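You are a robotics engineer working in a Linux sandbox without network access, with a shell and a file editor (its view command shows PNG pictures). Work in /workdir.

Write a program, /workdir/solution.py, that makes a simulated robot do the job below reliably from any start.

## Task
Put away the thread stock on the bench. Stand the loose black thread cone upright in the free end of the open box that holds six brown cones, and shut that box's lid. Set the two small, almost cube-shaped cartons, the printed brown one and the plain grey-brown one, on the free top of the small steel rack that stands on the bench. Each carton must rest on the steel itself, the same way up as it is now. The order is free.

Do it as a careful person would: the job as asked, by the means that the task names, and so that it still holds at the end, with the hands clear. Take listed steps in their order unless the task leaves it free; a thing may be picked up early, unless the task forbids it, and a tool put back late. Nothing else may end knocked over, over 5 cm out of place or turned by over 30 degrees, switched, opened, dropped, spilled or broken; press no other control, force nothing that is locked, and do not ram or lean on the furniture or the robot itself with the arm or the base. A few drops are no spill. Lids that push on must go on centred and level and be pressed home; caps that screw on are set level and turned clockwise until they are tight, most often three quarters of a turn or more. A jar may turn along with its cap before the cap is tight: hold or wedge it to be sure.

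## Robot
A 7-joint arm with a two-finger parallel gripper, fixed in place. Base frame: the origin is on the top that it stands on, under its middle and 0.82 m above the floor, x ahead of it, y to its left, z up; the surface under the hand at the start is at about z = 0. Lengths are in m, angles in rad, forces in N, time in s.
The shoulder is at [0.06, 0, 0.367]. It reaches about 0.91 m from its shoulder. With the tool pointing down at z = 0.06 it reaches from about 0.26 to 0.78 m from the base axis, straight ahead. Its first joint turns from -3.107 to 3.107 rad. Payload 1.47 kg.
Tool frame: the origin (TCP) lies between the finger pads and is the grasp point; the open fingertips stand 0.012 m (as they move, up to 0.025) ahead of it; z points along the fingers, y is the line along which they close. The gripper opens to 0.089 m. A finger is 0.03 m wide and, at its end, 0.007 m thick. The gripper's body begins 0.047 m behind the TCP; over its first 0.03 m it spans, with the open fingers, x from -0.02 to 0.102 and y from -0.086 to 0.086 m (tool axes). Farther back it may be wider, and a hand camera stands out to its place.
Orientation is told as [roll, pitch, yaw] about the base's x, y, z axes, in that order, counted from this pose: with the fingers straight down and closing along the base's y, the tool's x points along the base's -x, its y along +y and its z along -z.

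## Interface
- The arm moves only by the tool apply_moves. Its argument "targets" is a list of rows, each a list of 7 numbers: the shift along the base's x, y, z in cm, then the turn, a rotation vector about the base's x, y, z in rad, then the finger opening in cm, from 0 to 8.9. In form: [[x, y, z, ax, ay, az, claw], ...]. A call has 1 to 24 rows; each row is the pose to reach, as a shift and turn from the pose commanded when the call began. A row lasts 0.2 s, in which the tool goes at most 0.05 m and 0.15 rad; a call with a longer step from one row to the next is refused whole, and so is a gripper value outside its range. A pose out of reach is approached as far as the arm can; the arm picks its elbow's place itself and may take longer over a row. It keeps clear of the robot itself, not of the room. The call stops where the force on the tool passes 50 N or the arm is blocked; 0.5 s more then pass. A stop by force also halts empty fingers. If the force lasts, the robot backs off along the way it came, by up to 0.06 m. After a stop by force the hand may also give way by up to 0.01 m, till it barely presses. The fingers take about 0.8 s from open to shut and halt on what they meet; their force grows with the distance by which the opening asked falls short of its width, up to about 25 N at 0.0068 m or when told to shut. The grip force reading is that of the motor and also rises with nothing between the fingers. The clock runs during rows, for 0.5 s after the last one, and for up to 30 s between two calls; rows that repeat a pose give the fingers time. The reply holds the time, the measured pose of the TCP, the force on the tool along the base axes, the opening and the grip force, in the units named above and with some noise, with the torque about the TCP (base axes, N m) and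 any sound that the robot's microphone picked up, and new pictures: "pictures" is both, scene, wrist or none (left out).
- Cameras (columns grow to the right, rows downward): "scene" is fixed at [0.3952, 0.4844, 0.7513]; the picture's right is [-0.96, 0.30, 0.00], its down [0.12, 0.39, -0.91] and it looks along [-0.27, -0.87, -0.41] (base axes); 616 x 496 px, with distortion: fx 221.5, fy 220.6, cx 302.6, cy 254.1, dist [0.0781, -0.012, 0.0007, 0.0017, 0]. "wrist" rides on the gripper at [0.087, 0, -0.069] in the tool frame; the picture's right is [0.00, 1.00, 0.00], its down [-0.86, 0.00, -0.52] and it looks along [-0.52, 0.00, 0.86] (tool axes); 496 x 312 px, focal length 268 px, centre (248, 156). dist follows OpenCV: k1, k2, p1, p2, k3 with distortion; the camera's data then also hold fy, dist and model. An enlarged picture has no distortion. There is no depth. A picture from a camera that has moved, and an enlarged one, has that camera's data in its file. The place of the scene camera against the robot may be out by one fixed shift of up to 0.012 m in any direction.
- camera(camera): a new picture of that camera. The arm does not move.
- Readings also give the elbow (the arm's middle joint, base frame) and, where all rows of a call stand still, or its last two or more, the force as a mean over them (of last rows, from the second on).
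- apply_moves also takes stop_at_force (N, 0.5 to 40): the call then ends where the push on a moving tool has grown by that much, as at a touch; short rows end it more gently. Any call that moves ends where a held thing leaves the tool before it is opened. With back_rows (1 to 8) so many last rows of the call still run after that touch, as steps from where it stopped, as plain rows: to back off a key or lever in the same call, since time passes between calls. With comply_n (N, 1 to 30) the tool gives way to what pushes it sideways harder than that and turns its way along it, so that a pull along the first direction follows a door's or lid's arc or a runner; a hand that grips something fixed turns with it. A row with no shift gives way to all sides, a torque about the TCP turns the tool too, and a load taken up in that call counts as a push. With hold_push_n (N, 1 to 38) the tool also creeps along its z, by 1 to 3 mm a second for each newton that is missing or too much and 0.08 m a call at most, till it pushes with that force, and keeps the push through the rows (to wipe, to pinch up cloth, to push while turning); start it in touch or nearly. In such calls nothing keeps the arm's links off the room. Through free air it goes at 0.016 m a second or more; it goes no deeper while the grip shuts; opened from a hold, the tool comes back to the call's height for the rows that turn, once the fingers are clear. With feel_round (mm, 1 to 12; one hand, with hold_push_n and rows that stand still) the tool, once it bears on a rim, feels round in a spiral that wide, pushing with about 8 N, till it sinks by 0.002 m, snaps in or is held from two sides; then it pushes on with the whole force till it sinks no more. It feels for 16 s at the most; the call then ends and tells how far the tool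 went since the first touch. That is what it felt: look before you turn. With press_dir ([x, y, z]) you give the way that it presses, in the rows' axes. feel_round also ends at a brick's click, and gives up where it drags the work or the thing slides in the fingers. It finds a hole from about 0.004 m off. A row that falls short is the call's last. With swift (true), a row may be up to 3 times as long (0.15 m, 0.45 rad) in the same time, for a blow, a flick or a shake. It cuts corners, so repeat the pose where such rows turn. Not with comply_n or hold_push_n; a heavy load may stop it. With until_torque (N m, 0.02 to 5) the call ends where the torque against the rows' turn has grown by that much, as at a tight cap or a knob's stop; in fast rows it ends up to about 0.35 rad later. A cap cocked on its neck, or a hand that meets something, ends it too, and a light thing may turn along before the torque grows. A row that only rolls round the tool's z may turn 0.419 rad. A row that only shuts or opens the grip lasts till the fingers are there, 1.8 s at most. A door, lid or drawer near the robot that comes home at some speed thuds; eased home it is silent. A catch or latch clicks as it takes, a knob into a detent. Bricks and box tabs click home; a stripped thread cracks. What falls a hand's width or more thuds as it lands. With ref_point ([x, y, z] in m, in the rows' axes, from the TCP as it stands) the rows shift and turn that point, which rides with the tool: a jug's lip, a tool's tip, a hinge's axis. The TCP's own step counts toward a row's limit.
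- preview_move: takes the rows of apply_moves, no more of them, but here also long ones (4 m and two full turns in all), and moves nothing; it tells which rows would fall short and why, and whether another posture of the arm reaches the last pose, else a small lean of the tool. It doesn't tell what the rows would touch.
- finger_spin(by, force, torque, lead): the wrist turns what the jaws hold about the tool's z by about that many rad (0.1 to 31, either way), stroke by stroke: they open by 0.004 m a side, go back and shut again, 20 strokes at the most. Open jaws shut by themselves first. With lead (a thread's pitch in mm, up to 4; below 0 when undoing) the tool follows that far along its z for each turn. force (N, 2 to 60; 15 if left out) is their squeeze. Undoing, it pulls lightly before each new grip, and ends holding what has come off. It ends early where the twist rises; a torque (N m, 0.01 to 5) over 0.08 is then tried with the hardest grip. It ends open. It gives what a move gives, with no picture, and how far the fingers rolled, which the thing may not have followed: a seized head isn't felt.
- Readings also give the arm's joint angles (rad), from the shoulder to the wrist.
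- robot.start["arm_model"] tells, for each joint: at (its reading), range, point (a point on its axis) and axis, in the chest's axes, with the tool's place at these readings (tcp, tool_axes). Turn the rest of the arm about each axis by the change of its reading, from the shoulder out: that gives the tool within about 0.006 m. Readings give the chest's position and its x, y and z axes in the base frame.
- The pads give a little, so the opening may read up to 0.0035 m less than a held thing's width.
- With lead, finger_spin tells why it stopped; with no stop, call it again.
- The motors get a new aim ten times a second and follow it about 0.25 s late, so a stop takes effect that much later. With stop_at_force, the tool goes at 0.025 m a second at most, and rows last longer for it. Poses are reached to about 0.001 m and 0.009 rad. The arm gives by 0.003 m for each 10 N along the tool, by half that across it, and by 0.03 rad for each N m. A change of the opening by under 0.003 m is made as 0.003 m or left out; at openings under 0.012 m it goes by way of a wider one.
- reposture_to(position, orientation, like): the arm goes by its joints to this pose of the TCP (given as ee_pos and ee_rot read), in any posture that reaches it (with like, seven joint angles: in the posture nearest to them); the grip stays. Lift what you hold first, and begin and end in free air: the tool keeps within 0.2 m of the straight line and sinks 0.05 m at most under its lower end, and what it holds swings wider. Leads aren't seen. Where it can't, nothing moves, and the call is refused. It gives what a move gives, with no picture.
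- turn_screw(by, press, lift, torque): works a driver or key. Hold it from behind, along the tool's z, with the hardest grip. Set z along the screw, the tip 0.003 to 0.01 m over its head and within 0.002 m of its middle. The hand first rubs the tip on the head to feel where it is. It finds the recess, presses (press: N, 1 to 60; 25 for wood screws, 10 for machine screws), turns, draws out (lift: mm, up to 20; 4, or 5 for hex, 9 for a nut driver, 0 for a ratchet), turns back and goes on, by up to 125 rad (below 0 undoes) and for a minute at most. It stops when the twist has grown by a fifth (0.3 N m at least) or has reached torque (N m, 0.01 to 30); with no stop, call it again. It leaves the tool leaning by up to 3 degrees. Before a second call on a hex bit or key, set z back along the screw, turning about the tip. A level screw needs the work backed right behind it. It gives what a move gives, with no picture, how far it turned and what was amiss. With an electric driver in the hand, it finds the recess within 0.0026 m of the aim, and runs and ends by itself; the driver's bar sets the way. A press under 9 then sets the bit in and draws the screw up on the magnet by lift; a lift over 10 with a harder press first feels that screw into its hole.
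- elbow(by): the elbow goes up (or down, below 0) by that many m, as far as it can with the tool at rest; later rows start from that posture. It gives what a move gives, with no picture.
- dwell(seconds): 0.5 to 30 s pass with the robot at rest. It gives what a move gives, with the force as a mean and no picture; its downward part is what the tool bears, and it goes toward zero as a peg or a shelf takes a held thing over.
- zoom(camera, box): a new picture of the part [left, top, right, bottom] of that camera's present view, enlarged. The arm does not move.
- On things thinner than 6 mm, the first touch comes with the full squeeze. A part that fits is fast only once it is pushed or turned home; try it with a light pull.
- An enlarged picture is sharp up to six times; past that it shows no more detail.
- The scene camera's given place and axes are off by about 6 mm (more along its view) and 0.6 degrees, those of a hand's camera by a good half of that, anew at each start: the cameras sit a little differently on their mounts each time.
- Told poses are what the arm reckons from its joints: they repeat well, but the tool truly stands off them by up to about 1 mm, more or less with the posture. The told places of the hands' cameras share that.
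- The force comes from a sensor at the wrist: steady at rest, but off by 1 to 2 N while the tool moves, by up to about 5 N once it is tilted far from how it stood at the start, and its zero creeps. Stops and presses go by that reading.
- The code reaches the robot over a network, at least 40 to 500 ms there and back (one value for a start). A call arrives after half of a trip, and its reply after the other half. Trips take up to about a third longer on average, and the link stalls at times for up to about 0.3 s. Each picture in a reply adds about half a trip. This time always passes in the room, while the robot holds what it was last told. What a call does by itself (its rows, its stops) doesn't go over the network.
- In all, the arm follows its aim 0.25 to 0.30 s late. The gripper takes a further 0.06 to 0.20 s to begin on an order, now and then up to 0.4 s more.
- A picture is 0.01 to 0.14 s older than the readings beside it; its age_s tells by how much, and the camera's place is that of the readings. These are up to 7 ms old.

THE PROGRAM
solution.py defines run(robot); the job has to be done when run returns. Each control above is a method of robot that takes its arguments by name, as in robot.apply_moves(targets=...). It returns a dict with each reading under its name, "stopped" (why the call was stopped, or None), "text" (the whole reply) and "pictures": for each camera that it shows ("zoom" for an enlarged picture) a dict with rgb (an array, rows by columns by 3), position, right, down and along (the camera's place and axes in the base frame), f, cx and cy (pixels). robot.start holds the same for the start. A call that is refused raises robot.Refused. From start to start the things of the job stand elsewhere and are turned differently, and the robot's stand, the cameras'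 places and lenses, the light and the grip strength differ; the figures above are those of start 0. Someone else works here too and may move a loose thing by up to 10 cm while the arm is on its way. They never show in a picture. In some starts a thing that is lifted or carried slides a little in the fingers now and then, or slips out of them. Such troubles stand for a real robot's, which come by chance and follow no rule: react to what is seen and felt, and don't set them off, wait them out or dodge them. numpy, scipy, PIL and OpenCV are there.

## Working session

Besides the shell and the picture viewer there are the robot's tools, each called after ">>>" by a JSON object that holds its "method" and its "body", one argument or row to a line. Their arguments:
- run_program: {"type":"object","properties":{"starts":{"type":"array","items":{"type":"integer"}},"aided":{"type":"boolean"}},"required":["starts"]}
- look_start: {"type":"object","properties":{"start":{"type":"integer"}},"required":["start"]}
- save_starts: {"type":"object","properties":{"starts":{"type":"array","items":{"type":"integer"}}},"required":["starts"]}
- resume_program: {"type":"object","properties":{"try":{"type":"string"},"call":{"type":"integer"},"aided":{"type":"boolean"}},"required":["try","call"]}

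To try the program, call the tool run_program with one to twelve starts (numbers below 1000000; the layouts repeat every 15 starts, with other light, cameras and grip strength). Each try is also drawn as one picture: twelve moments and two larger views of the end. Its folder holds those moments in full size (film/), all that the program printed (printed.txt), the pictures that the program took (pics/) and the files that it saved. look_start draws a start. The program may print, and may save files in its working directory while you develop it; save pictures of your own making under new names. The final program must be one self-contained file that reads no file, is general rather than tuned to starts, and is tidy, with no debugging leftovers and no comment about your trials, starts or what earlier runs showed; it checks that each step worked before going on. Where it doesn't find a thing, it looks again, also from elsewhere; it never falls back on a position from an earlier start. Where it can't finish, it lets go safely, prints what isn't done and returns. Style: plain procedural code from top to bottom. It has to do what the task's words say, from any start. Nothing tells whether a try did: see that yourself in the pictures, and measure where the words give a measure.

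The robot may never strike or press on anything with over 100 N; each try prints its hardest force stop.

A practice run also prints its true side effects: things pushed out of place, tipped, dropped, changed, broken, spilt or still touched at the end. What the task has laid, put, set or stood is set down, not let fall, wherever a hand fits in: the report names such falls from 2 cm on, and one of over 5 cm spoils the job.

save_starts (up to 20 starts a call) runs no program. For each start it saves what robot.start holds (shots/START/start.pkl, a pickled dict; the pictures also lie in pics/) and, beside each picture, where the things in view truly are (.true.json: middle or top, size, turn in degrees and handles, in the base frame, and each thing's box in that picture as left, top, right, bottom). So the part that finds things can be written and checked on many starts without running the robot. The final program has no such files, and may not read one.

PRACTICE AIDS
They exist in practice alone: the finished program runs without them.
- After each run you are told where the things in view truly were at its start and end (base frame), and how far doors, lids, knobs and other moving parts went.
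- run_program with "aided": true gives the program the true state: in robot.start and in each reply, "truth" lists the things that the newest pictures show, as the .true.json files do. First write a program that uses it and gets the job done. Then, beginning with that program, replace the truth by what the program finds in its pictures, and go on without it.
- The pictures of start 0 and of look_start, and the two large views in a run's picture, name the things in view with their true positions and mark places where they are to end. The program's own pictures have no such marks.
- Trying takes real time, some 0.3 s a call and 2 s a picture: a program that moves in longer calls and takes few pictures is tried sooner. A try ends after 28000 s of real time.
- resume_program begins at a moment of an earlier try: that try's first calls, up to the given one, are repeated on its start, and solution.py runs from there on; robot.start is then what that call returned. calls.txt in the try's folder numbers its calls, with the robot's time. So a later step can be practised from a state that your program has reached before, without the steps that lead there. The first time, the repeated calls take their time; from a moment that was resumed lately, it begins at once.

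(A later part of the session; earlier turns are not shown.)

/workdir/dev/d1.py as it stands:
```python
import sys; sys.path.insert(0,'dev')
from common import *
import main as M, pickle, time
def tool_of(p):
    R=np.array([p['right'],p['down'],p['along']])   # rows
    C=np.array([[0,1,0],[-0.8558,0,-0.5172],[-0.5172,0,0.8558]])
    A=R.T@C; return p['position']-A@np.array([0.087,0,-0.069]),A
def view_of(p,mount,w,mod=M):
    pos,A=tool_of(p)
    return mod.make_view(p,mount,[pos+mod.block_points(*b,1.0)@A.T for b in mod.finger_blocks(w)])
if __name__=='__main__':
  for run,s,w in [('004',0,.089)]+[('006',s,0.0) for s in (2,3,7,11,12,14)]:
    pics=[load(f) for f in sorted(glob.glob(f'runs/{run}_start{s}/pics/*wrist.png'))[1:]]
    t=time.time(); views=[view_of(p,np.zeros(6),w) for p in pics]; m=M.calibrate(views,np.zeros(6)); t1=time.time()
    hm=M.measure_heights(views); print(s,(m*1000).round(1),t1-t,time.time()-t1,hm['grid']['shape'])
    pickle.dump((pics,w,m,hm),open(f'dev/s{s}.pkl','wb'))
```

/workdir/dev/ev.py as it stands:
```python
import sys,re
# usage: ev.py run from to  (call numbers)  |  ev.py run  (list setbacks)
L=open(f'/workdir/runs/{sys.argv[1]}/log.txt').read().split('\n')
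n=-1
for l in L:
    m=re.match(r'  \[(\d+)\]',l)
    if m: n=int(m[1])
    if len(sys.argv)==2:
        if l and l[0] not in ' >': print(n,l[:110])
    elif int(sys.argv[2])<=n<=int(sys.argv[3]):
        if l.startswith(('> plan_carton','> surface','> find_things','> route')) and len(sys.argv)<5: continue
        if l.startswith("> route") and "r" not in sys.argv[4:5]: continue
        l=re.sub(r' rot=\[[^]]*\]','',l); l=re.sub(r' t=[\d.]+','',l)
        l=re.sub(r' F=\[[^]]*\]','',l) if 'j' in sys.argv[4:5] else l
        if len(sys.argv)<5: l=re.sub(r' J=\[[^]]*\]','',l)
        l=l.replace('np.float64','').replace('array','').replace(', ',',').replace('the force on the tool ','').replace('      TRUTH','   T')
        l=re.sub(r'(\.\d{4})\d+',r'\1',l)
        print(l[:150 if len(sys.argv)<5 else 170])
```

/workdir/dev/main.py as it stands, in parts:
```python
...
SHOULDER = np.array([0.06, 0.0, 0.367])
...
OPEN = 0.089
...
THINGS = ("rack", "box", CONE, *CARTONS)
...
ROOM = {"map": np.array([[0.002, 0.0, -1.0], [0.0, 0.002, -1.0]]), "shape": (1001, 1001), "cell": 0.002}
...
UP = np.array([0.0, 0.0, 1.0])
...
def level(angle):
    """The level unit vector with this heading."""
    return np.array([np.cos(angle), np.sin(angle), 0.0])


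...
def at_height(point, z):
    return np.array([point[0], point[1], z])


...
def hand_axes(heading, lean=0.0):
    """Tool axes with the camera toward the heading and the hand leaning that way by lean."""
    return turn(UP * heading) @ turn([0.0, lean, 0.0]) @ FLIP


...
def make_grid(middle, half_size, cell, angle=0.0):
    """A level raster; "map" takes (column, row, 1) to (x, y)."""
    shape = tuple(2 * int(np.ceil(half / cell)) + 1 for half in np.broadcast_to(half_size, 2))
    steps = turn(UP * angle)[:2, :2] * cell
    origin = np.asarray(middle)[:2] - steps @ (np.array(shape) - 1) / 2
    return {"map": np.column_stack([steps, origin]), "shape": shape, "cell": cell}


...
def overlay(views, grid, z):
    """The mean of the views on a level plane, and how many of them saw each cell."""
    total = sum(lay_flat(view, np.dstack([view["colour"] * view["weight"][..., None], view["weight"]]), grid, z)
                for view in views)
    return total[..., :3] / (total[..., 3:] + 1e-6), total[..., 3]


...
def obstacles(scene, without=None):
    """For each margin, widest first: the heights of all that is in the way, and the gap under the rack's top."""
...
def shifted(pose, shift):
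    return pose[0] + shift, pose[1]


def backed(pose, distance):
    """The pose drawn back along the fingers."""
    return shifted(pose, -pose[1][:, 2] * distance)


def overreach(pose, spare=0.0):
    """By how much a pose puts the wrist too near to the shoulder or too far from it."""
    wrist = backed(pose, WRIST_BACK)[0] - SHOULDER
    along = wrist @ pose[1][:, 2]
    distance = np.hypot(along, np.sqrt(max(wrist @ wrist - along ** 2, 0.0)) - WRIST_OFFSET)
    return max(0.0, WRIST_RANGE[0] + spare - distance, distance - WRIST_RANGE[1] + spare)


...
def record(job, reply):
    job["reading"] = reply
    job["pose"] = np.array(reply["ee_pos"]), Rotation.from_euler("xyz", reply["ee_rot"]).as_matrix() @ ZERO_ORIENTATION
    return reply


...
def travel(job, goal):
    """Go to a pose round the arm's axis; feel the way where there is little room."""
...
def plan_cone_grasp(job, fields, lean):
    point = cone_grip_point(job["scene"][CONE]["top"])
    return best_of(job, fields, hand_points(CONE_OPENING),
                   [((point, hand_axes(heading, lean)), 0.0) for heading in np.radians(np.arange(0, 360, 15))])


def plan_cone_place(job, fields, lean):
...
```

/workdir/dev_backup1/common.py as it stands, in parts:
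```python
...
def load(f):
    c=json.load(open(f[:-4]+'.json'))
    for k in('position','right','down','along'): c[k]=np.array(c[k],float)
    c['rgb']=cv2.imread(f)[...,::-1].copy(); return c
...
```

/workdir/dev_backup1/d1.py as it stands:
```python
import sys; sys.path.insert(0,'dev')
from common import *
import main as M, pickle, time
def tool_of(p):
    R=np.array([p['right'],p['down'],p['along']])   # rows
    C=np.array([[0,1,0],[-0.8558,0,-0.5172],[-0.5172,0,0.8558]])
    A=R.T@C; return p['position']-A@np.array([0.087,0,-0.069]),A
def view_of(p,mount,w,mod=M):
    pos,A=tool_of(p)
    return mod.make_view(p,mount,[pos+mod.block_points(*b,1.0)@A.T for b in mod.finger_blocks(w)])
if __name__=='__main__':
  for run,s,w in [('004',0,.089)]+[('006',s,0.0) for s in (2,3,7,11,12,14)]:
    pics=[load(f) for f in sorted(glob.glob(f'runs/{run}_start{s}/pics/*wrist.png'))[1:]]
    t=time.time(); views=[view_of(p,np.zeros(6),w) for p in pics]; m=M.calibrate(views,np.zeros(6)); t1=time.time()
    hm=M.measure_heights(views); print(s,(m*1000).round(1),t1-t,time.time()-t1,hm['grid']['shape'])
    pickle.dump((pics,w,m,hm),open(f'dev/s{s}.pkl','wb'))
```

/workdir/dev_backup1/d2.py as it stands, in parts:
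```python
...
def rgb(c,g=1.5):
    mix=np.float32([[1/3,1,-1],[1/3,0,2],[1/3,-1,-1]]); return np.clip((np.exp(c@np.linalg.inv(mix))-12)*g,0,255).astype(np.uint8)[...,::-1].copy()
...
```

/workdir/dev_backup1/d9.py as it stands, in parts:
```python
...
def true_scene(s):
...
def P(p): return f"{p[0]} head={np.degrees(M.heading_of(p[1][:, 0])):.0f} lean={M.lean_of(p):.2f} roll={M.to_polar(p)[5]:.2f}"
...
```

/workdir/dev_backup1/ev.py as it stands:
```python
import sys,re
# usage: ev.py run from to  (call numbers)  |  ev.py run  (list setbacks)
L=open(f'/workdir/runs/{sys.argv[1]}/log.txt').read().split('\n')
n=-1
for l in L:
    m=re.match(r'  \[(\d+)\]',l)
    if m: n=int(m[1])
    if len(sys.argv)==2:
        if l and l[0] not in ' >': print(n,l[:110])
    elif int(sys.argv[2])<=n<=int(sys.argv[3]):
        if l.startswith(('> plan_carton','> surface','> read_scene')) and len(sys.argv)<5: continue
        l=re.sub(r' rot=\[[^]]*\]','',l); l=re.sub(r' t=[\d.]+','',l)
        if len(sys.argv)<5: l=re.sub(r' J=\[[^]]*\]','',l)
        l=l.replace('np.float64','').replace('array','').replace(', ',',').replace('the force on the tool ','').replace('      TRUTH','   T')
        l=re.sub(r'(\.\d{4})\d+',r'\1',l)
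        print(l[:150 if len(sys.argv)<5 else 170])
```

```bash
cd /workdir && cat > dev/d11.py <<'E'
import sys; sys.path.insert(0,'dev')
from d9 import *
job={'scene':true_scene(4),'failed poses':[]}; job['scene'][M.CONE]['top'][:2]=[0.066,0.785]
F=M.obstacles(job['scene'],M.CONE)
for lean in np.arange(-0.7,0.71,0.1):
    a,g=M.plan_cone_grasp(job,F,lean); b,p=M.plan_cone_place(job,F,lean)
    print(round(lean,1),round(a,4),P(g)[-28:],round(M.overreach(g),3),'|',round(b,4),P(p))
E
python3 dev/d11.py; grep -n "plan_cone" runs/011_start19/log.txt; cd dev; python3 ev.py 011_start19 211 212 j; python3 ev.py 011_start19 227 229 j | cut -c1-140;  python3 ev.py 011_start20 232 238; python3 ev.py 011_start20 257 266 r | cut -c1-140
```

```text
-0.7 0.019 head=90 lean=-0.70 roll=0.01 0.0 | -0.062 [0.27  0.606 0.071] head=75 lean=-0.70 roll=0.07
-0.6 0.019 head=90 lean=-0.60 roll=0.01 0.0 | -0.062 [0.27  0.606 0.071] head=75 lean=-0.60 roll=0.07
-0.5 0.0187 head=90 lean=-0.50 roll=0.01 0.0 | -0.062 [0.27  0.606 0.071] head=75 lean=-0.50 roll=0.07
-0.4 0.0156 head=90 lean=-0.40 roll=0.01 0.0 | -0.062 [0.27  0.606 0.071] head=75 lean=-0.40 roll=0.07
-0.3 -0.0083 head=90 lean=-0.30 roll=0.01 0.01 | -0.062 [0.27  0.606 0.071] head=75 lean=-0.30 roll=0.07
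-0.2 -0.0528 head=90 lean=-0.20 roll=0.01 0.03 | -0.0011 [0.256 0.606 0.071] head=180 lean=-0.20 roll=1.88
-0.1 -1.0 head=0 lean=-0.10 roll=-1.56 0.076 | -0.0004 [0.263 0.606 0.071] head=180 lean=-0.10 roll=1.89
-0.0 -1.0 head=0 lean=-0.00 roll=-1.56 0.076 | 0.0025 [0.27  0.606 0.071] head=180 lean=-0.00 roll=1.90
0.1 -1.0  head=0 lean=0.10 roll=-1.56 0.077 | 0.0003 [0.27  0.606 0.071] head=180 lean=0.10 roll=1.90
0.2 -0.0688 ead=-120 lean=0.20 roll=2.63 0.036 | 0.0003 [0.27  0.606 0.071] head=180 lean=0.20 roll=1.90
0.3 -0.0303 ead=-120 lean=0.30 roll=2.63 0.019 | -0.0018 [0.27  0.606 0.071] head=165 lean=0.30 roll=1.64
0.4 0.0042 ead=-120 lean=0.40 roll=2.63 0.003 | -0.0628 [0.27  0.606 0.071] head=165 lean=0.40 roll=1.64
0.5 0.0134 ead=-120 lean=0.50 roll=2.63 0.0 | -0.0628 [0.27  0.606 0.071] head=165 lean=0.50 roll=1.64
0.6 0.0157 ead=-120 lean=0.60 roll=2.63 0.0 | -0.0628 [0.27  0.606 0.071] head=165 lean=0.60 roll=1.64
0.7 0.0164 ead=-60 lean=0.70 roll=-2.61 0.0 | -0.0628 [0.27  0.606 0.071] head=165 lean=0.70 roll=1.64
98:> plan_cone (4.0s) (np.float64(0.001), '[0.1205 0.7494 0.068 ] head=-120 lean=0.20 roll=2.70')
154:> plan_cone (4.2s) (np.float64(-0.04), '[0.0658 0.7857 0.068 ] head=-120 lean=0.30 roll=2.63')
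210:> plan_cone (3.5s) (np.float64(-0.0442), '[0.0661 0.7864 0.068 ] head=-60 lean=0.30 roll=-2.61')
265:> plan_cone (3.1s) (np.float64(-0.0625), '[0.0668 0.7852 0.068 ] head=-120 lean=0.30 roll=2.63')
  [211] pos=[0.2357,0.6733,0.1225] w=0.0 g=22.8 J=[1.292,0.81,0.024,1.642,-0.073,0.271,-1.775]  
   T thread cone ([0.281,0.609,0.044],117.0,0,None)
  [212] pos=[0.2267,0.6375,0.2219] w=0.0 g=22.4 J=[1.302,0.513,0.017,1.81,-0.065,0.419,-1.773]  
lid: the arm fell short
  [227] pos=[0.2993,0.6471,0.2708] w=0.0 g=22.3 J=[1.325,0.909,-0.236,0.867,0.19,1.377,1.07]  
  [228] pos=[0.2988,0.6472,0.271] w=0.0 g=22.0 J=[1.21,0.899,0.016,0.867,-0.009,1.372,1.148]  
  [229] pos=[0.3054,0.6632,0.2708] w=0.0 g=21.9 J=[1.215,1.145,0.007,0.428,-0.003,1.569,1.145]  
lid: the arm fell short
  [232] pos=[0.0411,-0.211,0.1351] F=[0.1,0.1,-0.3] w=0.0884 g=0.0  
  [233] pos=[0.0411,-0.2112,0.1352] F=[0.1,0.1,-0.4] w=0.0888 g=0.1  
> confirm_outline (0.6s) ({'score': 0.7799,'top': ([ 0.0404,-0.2212, 0.081 ]),'angle': (-1.5700)},([-0.001,-0.   , 0.   ]))
  [234] pos=[0.0405,-0.2113,0.0596] F=[-0.1,0.0,0.0] w=0.0888 g=0.1  
  [235] pos=[0.0404,-0.2112,0.0597] F=[0.5,2.0,7.6] w=0.0784 g=15.7  
  [236] pos=[0.0407,-0.211,0.1801] F=[-0.2,-0.1,-2.2] w=0.0784 g=15.0  
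   T grey thread box ([0.04,-0.22,0.163],90.0,0,None)
  [237] pos=[0.0406,-0.2115,0.5026] F=[0.3,0.1,-0.1] w=0.0747 g=0.0 thud stopped in row 15: the held thing left the tool; the commanded pose is now th
   T grey thread box ([0.029,-0.277,0.043],76.0,0,None)
plain grey carton: the plain grey carton is not between the fingers
  [238] pos=[0.0408,-0.2116,0.6011] F=[0.1,-0.2,-0.1] w=0.0747 g=0.0  
  [257] pos=[0.0322,-0.3017,0.6679] F=[0.0,0.0,-0.2] w=0.0 g=21.6 J=[-1.421,-0.061,-0.222,1.014,-0.01,2.356,0.014]  
  [258] pos=[0.0322,-0.3017,0.6679] F=[0.0,0.0,-0.2] w=0.0 g=21.2 J=[-1.421,-0.061,-0.222,1.014,-0.01,2.356,0.014]  
  [259] pos=[0.0322,-0.3017,0.6679] F=[0.0,-0.1,-0.3] w=0.0 g=20.6 J=[-1.421,-0.061,-0.222,1.014,-0.01,2.356,0.014]  
> route (0.4s) ((0.669),[0.03,0.03,0.03])
  [260] pos=[-0.0272,-0.2882,0.669] F=[0.0,0.1,-0.1] w=0.0 g=21.1 J=[-1.501,-0.051,-0.333,0.995,-0.019,2.375,0.021]  
  [261] pos=[-0.0275,-0.2881,0.6688] F=[-0.1,0.2,-0.2] w=0.0 g=20.7 J=[-1.883,-0.049,0.019,0.997,-0.003,2.374,-0.003]  
  [262] pos=[-0.0277,-0.2881,0.6689] F=[-0.1,0.2,-0.2] w=0.0 g=21.2 J=[-1.88,-0.049,0.016,0.995,-0.003,2.374,-0.002]  
> find_things (0.6s) (6,([-0.0003,-0.0013,-0.0087,-0.0005,-0.0058, 0.0001]),{'plain grey carton': {'score': 1.2338,'top': ([ 0.0312,-0.28  ,
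> plan_carton (1.8s) ('plain grey carton',(-0.0611),'[ 0.0312 -0.28    0.06  ] head=-104 lean=-0.00 roll=-0.14',([-0., 0.,-0.]))
  [263] pos=[-0.0277,-0.2881,0.6688] F=[-0.1,0.2,-0.1] w=0.0888 g=0.0 J=[-1.88,-0.049,0.016,0.997,-0.003,2.374,-0.002]  
> route (0.3s) ((0.669),[0.03,0.03,-0.01])
  [264] pos=[0.0318,-0.2797,0.3603] F=[0.3,0.4,-0.3] w=0.0888 g=0.0 J=[-1.845,-0.693,0.133,2.534,0.094,1.299,0.052]  
  [265] pos=[0.031,-0.2811,0.3014] F=[-0.7,0.6,1.1] w=0.0888 g=0.1 J=[-1.838,-0.681,0.152,2.704,0.105,1.087,0.047]  stopped in row 16: chang
plain grey carton: stopped in row 16: changed by as much as was asked; the commanded pose now lies on the row's line,as far along as the too
  [266] pos=[0.0311,-0.2805,0.3993] F=[0.0,0.0,-0.3] w=0.0888 g=0.1 J=[-1.845,-0.695,0.127,2.426,0.079,1.403,0.054]  
```

```bash
cd /workdir && grep -n "plan_lid\|find_things" runs/011_start19/log.txt | sed 's/np.float64//g; s/array//g' | cut -c1-330 | sed -n '6,10p'; cat > solution.py <<'E'
import numpy as np, time
def run(robot):
    for rows in ([[0,0,-20,0,0,0,5]], [[0,0,-20,0,0,0,5],[50,0,-20,0,0,0,5],[0,0,-20,0,0,0,5]], [[-30,0,-45,0,0,0,5]], [[0,0,0,0,0,-1,5]]):
        t=time.time(); r=robot.preview_move(targets=rows); print(time.time()-t,{k:v for k,v in r.items() if k!='pictures'})
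E
```

```text
305:> plan_lid_sweep (0.7s) ('[0.4116 0.6689 0.1774] head=179 lean=0.11 roll=2.05', ([0.235 , 0.6693, 0.148 ]))
343:> find_things (1.2s) (6, ([ 0.0003,  0.0003, -0.0081, -0.0072, -0.0045,  0.0023]), {'box': {'score': 0.5729643106460571, 'top': ([0.5234, 0.9035, 0.097 ]), 'angle': (1.6383927520505608), 'free_way': ([-0.0675,  0.9977,  0.    ]), 'free_span': ((0.007156052574611065), 0.126), 'front': ([ 0.9977,  0.0675, -0.    ]), 'lid': (1.
344:> plan_lid_sweep (0.5s) ('[0.3909 0.8946 0.1912] head=4 lean=-0.00 roll=-1.15', ([0.5553, 0.9057, 0.15  ]))
370:> find_things (1.1s) (6, ([ 0.0003,  0.0003, -0.0081, -0.0072, -0.0045,  0.0023]), {'box': {'score': 0.7366083860397339, 'top': ([0.5224, 0.8995, 0.097 ]), 'angle': (-1.500742308559762), 'free_way': ([-0.07  ,  0.9975, -0.    ]), 'free_span': ((0.012129596150732537), 0.126), 'front': ([-0.9975, -0.07  ,  0.    ]), 'lid': (1.
371:> plan_lid_sweep (0.6s) ('[0.6262 0.9067 0.2048] head=-176 lean=0.00 roll=2.20', ([0.4905, 0.8972, 0.15  ]))
```

>>> {"method": "run_program", "body": {
  "starts": [0],
  "aided": true
}}

```text
start 0: the program ran to its end; ended at 1 s after 4 calls; force stops 0; side effects: none; picture: runs/013_start0/film.png
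truly, at the start (base frame, m): thread cone middle [0.55, -0.12, 0.042], turned 90.0 degrees; rack box 4 top [0.48, -0.27, 0.003], turned 90.0 degrees; lid middle [0.48, -0.337, 0.154], turned to 105.0 degrees (shut 0.0, open 130.0); Sitarvik thread box middle [0.163, -0.221, 0.05], turned 41.0 degrees; bench rack shelf top [0.112, -0.49, 0.27], turned 90.0 degrees; grey thread box middle [0.04, -0.22, 0.043], turned 90.0 degrees
truly, at the end (base frame, m): thread cone middle [0.55, -0.12, 0.042], turned 90.0 degrees; rack box 4 top [0.48, -0.27, 0.003], turned 90.0 degrees; lid middle [0.48, -0.337, 0.154], turned to 105.0 degrees (shut 0.0, open 130.0); Sitarvik thread box middle [0.163, -0.221, 0.05], turned 41.0 degrees; bench rack shelf top [0.112, -0.49, 0.27], turned 90.0 degrees; grey thread box middle [0.04, -0.22, 0.043], turned 90.0 degrees
truly, parts that move: lid turns from 0 (shut) to 130 (open) degrees: 105 at the start, 105 to 105 on the way, 105 at the end
: 'bench rack shelf', 'top': [0.112, -0.49, 0.27], 'size': [0.27, 0.194], 'yaw': 90.0}, {'name': 'grey thread box', 'centre': [0.04, -0.22, 0.043], 'size': [0.11, 0.08, 0.085], 'yaw': 90.0, 'tilt': 0, 'foot_top_z': [0.0, 0.085]}]}
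0.35764455795288086 {'stopped': None, 'text': 'would fall short: row 1 (row 1: joint 2, 4 at its end (1 is at the shoulder); short by 0.058 m and 0.0 rad; no clear posture reaches the last pose from here; it does with the tool turned by [0.192, 0.192, 0.0] rad about the base axes)', 'would fall short': 'row 1 (row 1: joint 2, 4 at its end (1 is at the shoulder); short by 0.058 m and 0.0 rad; no clear posture reaches the last pose from here; it does with the tool turned by [0.192, 0.192, 0.0] rad about the base axes)', 'truth': [{'name': 'thread cone', 'centre': [0.55, -0.12, 0.042], 'size': [0.045, 0.045, 0.083], 'yaw': 90.0, 'tilt': 0, 'foot_top_z': [0.0, 0.083]}, {'name': 'rack box 4', 'top': [0.48, -0.27, 0.003], 'size': [0.098, 0.252], 'yaw': 90.0}, {'name': 'lid', 'centre': [0.48, -0.337, 0.154], 'handles': [[0.48, -0.35, 0.198]], 'moves': 'turns', 'axis': [1.0, 0.0, 0.0], 'pivot': [0.48, -0.323, 0.098], 'now': 105.0, 'shut_open': [0.0, 130.0]}, {'name': 'Sitarvik thread box', 'centre': [0.163, -0.221, 0.05], 'size': [0.075, 0.11, 0.1], 'yaw': 41.0, 'tilt': 0, 'foot_top_z': [0.0, 0.1]}, {'name': 'bench rack shelf', 'top': [0.112, -0.49, 0.27], 'size': [0.27, 0.194], 'yaw': 90.0}, {'name': 'grey thread box', 'centre': [0.04, -0.22, 0.043], 'size': [0.11, 0.08, 0.085], 'yaw': 90.0, 'tilt': 0, 'foot_top_z': [0.0, 0.085]}]}
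0.1867513656616211 {'stopped': None, 'text': 'every row is in reach', 'every row is in reach': '', 'truth': [{'name': 'thread cone', 'centre': [0.55, -0.12, 0.042], 'size': [0.045, 0.045, 0.083], 'yaw': 90.0, 'tilt': 0, 'foot_top_z': [0.0, 0.083]}, {'name': 'rack box 4', 'top': [0.48, -0.27, 0.003], 'size': [0.098, 0.252], 'yaw': 90.0}, {'name': 'lid', 'centre': [0.48, -0.337, 0.154], 'handles': [[0.48, -0.35, 0.198]], 'moves': 'turns', 'axis': [1.0, 0.0, 0.0], 'pivot': [0.48, -0.323, 0.098], 'now': 105.0, 'shut_open': [0.0, 130.0]}, {'name': 'Sitarvik thread box', 'centre': [0.163, -0.221, 0.05], 'size': [0.075, 0.11, 0.1], 'yaw': 41.0, 'tilt': 0, 'foot_top_z': [0.0, 0.1]}, {'name': 'bench rack shelf', 'top': [0.112, -0.49, 0.27], 'size': [0.27, 0.194], 'yaw': 90.0}, {'name': 'grey thread box', 'centre': [0.04, -0.22, 0.043], 'size': [0.11, 0.08, 0.085], 'yaw': 90.0, 'tilt': 0, 'foot_top_z': [0.0, 0.085]}]}
```

```bash
cd /workdir && cat > dev/d12.py <<'E'
import sys; sys.path.insert(0,'dev')
from d2 import *
P='runs/009_start3/pics/'
m=pickle.load(open('dev/s3.pkl','rb'))[2]
fs=[f for f in sorted(glob.glob(P+'*wrist.png')) if 188<=int(os.path.basename(f)[:3])<=243]
views=[view_of(load(f),m,0.0) for f in fs[1:]]
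c=np.array([.137,.765,.019])
g=M.make_grid(c,.12,.0006)
o=[rgb(M.overlay(views,g,0.02)[0],2), rgb(M.overlay(views[-3:],g,0.02)[0],2), rgb(M.overlay([view_of(load(fs[0]),m,0.064)],g,0.02)[0],2)]
a=cv2.resize(cv2.imread(fs[0]),(637,401))
cv2.imwrite('v/a.png',np.vstack([np.hstack(o[:3]),np.hstack([a,np.zeros((401,3*401-637,3),np.uint8)])]))
print([os.path.basename(f)[:3] for f in fs])
E
python3 dev/d12.py
```

```text
['188', '190', '194', '196', '199', '201', '204', '209', '211', '214', '218', '220', '228', '231', '234', '236', '239', '241']
```

View /workdir/v/a.png

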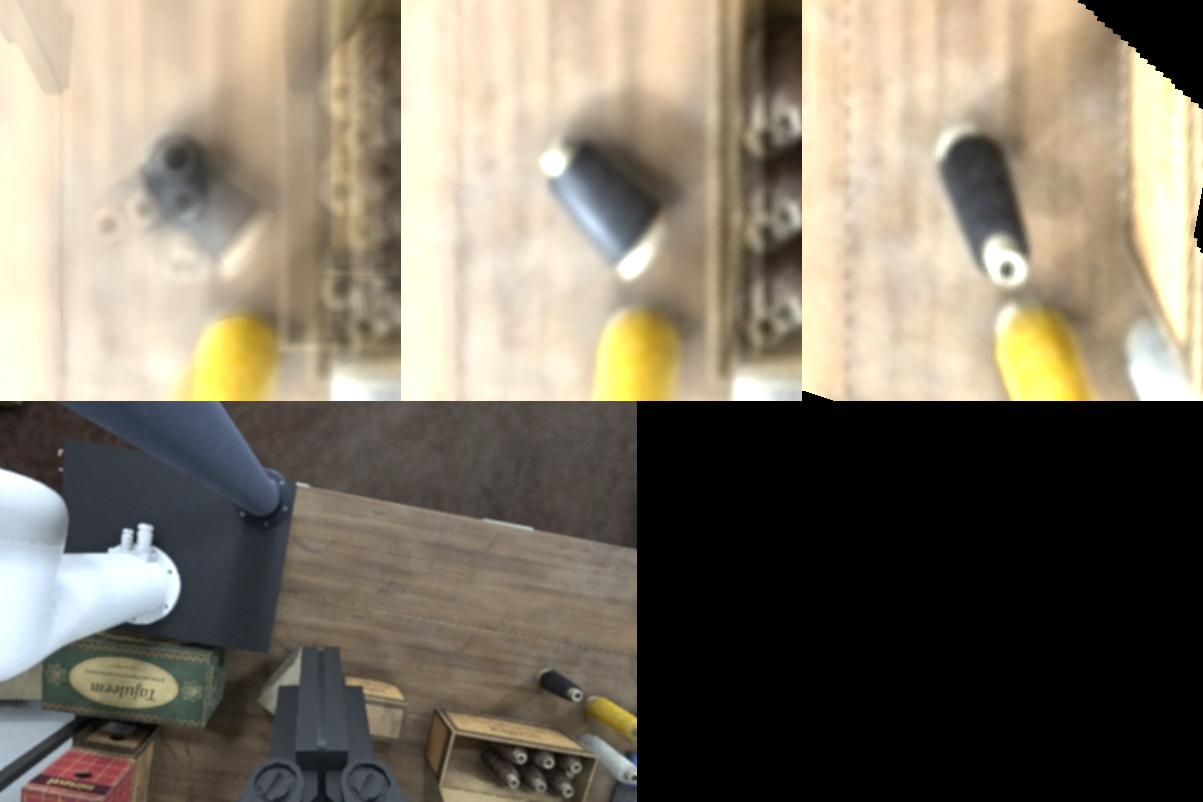

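```bash
cd /workdir && cat dev/main.py > solution.py && cat >> solution.py <<'E'

def run(robot):
    scene = dict.fromkeys(THINGS) | {"other cones": [], "bench": None, "clutter": np.zeros(ROOM["shape"], np.float32)}
    job = {"robot": robot, "scene": scene, "opening": OPEN, "mount": np.zeros(6), "held": None, "last seen": {}}
    record(job, robot.start)
    out=open('log.txt','w')
    for b in (-1.1,-1.66):
      for roll in (0,1.5,2.9,3.14):
        P=lambda r,z,lean: (at_height(SHOULDER,z)+r*level(b), hand_axes(b+roll,lean))
        travel(job,(P(0.36,0.5,0)[0],hand_axes(b+min(roll,2.8),0)))
        for lean in ((-0.2,0,0.2) if roll!=1.5 else (0,)):
          res=[]
          for r in (0.17,0.19,0.21,0.23,0.26,0.3):
            g=P(r,0.06,lean); poses=[P(0.3,0.45,lean),backed(g,0.3),backed(g,0.15),backed(g,0.11),backed(g,0.075),backed(g,0.04),g,shifted(g,UP*.06),shifted(g,UP*0.12)]
            p,A=job['pose']
            rows=[[*((q-p)*100),*Rotation.from_matrix(B@A.T).as_rotvec(),8] for q,B in poses]
            t=robot.preview_move(targets=np.array(rows).tolist())['text']
            res.append(f"{r}:{'ok' if 'every' in t else 'NO'}({max(overreach(q,0.025) for q in poses):.3f})")
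            if 'every' not in t: print(b,roll,lean,r,t[:150],file=out)
          print('R',b,roll,lean,' '.join(res),file=out)
E
```

```text
(no output)
```

>>> {"method": "run_program", "body": {
  "starts": [26],
  "aided": true
}}

```text
start 26: the program ran to its end; ended at 76 s after 131 calls; force stops 0; side effects: none; picture: runs/014_start26/film.png
truly, at the start (base frame, m): thread cone middle [0.55, -0.12, 0.042], turned 90.0 degrees; rack box 4 top [0.48, -0.27, 0.003], turned 90.0 degrees; lid middle [0.48, -0.337, 0.154], turned to 105.0 degrees (shut 0.0, open 130.0); Sitarvik thread box middle [0.161, -0.218, 0.05], turned 176.0 degrees; bench rack shelf top [0.112, -0.49, 0.27], turned 90.0 degrees; grey thread box middle [0.04, -0.22, 0.043], turned 90.0 degrees
truly, at the end (base frame, m): thread cone middle [0.55, -0.12, 0.042], turned 90.0 degrees; lid middle [0.48, -0.337, 0.154], turned to 105.0 degrees (shut 0.0, open 130.0); Sitarvik thread box middle [0.161, -0.218, 0.05], turned 176.0 degrees; bench rack shelf top [0.112, -0.49, 0.27], turned 90.0 degrees; grey thread box middle [0.04, -0.22, 0.043], turned 90.0 degrees; lid middle [-0.046, -0.49, 0.366], turned to -0.0 degrees (shut 0.0, open 130.0); thread cone middle [-0.064, -0.39, 0.318], turned -143.0 degrees; Sitarvik box of orange thread middle [-0.041, -0.49, 0.318], turned -180.0 degrees; lid middle [-0.265, -0.49, 0.366], turned to -0.0 degrees (shut 0.0, open 130.0); Sitarvik box of blue thread middle [-0.26, -0.49, 0.318], turned -180.0 degrees; lid middle [-0.239, -0.492, 0.195], turned to -0.0 degrees (shut 0.0, open 130.0)
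truly, parts that move: lid turns from 0 (shut) to 130 (open) degrees: 105 at the start, 105 to 105 on the way, 105 at the end; lid turns from 0 (shut) to 130 (open) degrees: 105 at the start, 105 to 105 on the way, 105 at the end; lid turns from 0 (shut) to 130 (open) degrees: -0 at the start, -0 to -0 on the way, -0 at the end; lid turns from 0 (shut) to 130 (open) degrees: -0 at the start, -0 to -0 on the way, -0 at the end; lid turns from 0 (shut) to 130 (open) degrees: -0 at the start, -0 to -0 on the way, -0 at the end
```

```bash
cd /workdir && grep '^R' runs/014_start26/log.txt; grep -v '^R' runs/014_start26/log.txt | awk 'NR%4==1' | cut -c1-170 | head -14
```

```text
R -1.1 0 -0.2 0.17:NO(0.103) 0.19:NO(0.083) 0.21:NO(0.065) 0.23:NO(0.046) 0.26:ok(0.017) 0.3:ok(0.000)
R -1.1 0 0 0.17:NO(0.041) 0.19:ok(0.021) 0.21:ok(0.001) 0.23:ok(0.000) 0.26:ok(0.000) 0.3:ok(0.000)
R -1.1 0 0.2 0.17:ok(0.000) 0.19:ok(0.000) 0.21:ok(0.000) 0.23:ok(0.000) 0.26:ok(0.000) 0.3:ok(0.000)
R -1.1 1.5 0 0.17:NO(0.041) 0.19:NO(0.021) 0.21:NO(0.001) 0.23:ok(0.000) 0.26:ok(0.000) 0.3:ok(0.000)
R -1.1 2.9 -0.2 0.17:ok(0.000) 0.19:ok(0.000) 0.21:ok(0.000) 0.23:ok(0.000) 0.26:ok(0.000) 0.3:ok(0.000)
R -1.1 2.9 0 0.17:NO(0.041) 0.19:ok(0.021) 0.21:ok(0.001) 0.23:ok(0.000) 0.26:ok(0.000) 0.3:ok(0.000)
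R -1.1 2.9 0.2 0.17:NO(0.100) 0.19:NO(0.081) 0.21:NO(0.062) 0.23:NO(0.043) 0.26:ok(0.014) 0.3:ok(0.000)
R -1.1 3.14 -0.2 0.17:ok(0.000) 0.19:ok(0.000) 0.21:ok(0.000) 0.23:ok(0.000) 0.26:ok(0.000) 0.3:ok(0.000)
R -1.1 3.14 0 0.17:NO(0.041) 0.19:ok(0.021) 0.21:ok(0.001) 0.23:ok(0.000) 0.26:ok(0.000) 0.3:ok(0.000)
R -1.1 3.14 0.2 0.17:NO(0.103) 0.19:NO(0.083) 0.21:NO(0.065) 0.23:NO(0.046) 0.26:ok(0.017) 0.3:ok(0.000)
R -1.66 0 -0.2 0.17:NO(0.103) 0.19:NO(0.083) 0.21:NO(0.065) 0.23:NO(0.046) 0.26:NO(0.017) 0.3:ok(0.000)
R -1.66 0 0 0.17:NO(0.041) 0.19:NO(0.021) 0.21:ok(0.001) 0.23:ok(0.000) 0.26:ok(0.000) 0.3:ok(0.000)
R -1.66 0 0.2 0.17:ok(0.000) 0.19:ok(0.000) 0.21:ok(0.000) 0.23:ok(0.000) 0.26:ok(0.000) 0.3:ok(0.000)
R -1.66 1.5 0 0.17:NO(0.041) 0.19:NO(0.021) 0.21:ok(0.001) 0.23:ok(0.000) 0.26:ok(0.000) 0.3:ok(0.000)
R -1.66 2.9 -0.2 0.17:ok(0.000) 0.19:ok(0.000) 0.21:ok(0.000) 0.23:ok(0.000) 0.26:ok(0.000) 0.3:ok(0.000)
R -1.66 2.9 0 0.17:NO(0.041) 0.19:NO(0.021) 0.21:ok(0.001) 0.23:ok(0.000) 0.26:ok(0.000) 0.3:ok(0.000)
R -1.66 2.9 0.2 0.17:NO(0.100) 0.19:NO(0.081) 0.21:NO(0.062) 0.23:NO(0.043) 0.26:NO(0.014) 0.3:ok(0.000)
R -1.66 3.14 -0.2 0.17:NO(0.000) 0.19:ok(0.000) 0.21:ok(0.000) 0.23:ok(0.000) 0.26:ok(0.000) 0.3:ok(0.000)
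R -1.66 3.14 0 0.17:NO(0.041) 0.19:NO(0.021) 0.21:NO(0.001) 0.23:NO(0.000) 0.26:ok(0.000) 0.3:ok(0.000)
R -1.66 3.14 0.2 0.17:NO(0.103) 0.19:NO(0.083) 0.21:NO(0.065) 0.23:NO(0.046) 0.26:NO(0.017) 0.3:ok(0.000)
-1.1 0 -0.2 0.17 would fall short: row 3, 4, 5, 6, 7, 8, 9 (row 3: the arm would meet the robot's body; short by 0.139 m and 0.0 rad; another posture of the arm reache
-1.1 0 0 0.17 would fall short: row 6, 8, 9 (row 6: joint 4 at its end (1 is at the shoulder); short by 0.036 m and 0.0 rad; another posture of the arm reaches the 
-1.1 2.9 0 0.17 would fall short: row 3, 4, 5, 6, 7, 8, 9 (row 3: the arm would meet the robot's body; short by 0.11 m and 0.0 rad; another posture of the arm reaches
-1.1 2.9 0.2 0.23 would fall short: row 3, 4, 5, 6, 7, 8, 9 (row 3: the arm would meet the robot's body; short by 0.135 m and 0.0 rad; another posture of the arm reache
-1.1 3.14 0.2 0.21 would fall short: row 2, 3, 4, 5, 6, 7, 8, 9 (row 2: the arm would meet the robot's body; short by 0.019 m and 0.0 rad; another posture of the arm rea
-1.66 0 -0.2 0.21 would fall short: row 3, 4, 5, 6, 7, 8, 9 (row 3: the arm would meet the robot's body; short by 0.06 m and 0.0 rad; another posture of the arm reaches
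-1.66 0 0 0.19 would fall short: row 4, 5, 6, 7, 8, 9 (row 4: the arm would meet the robot's body; short by 0.02 m and 0.0 rad; another posture of the arm reaches th
-1.66 2.9 0 0.19 would fall short: row 4, 5, 6, 7, 8, 9 (row 4: joint 4, 7 at its end (1 is at the shoulder); short by 0.011 m and 0.0 rad; another posture of the arm 
-1.66 2.9 0.2 0.23 would fall short: row 3, 4, 5, 6, 7, 8, 9 (row 3: the arm would meet the robot's body; short by 0.047 m and 0.0 rad; another posture of the arm reache
-1.66 3.14 0 0.19 would fall short: row 4, 5, 6, 7, 8, 9 (row 4: the arm would meet the robot's body; short by 0.032 m and 0.0 rad; another posture of the arm reaches t
-1.66 3.14 0.2 0.19 would fall short: row 2, 3, 4, 5, 6, 7, 8, 9 (row 2: the arm would meet the robot's body; short by 0.032 m and 0.0 rad; another posture of the arm rea
```

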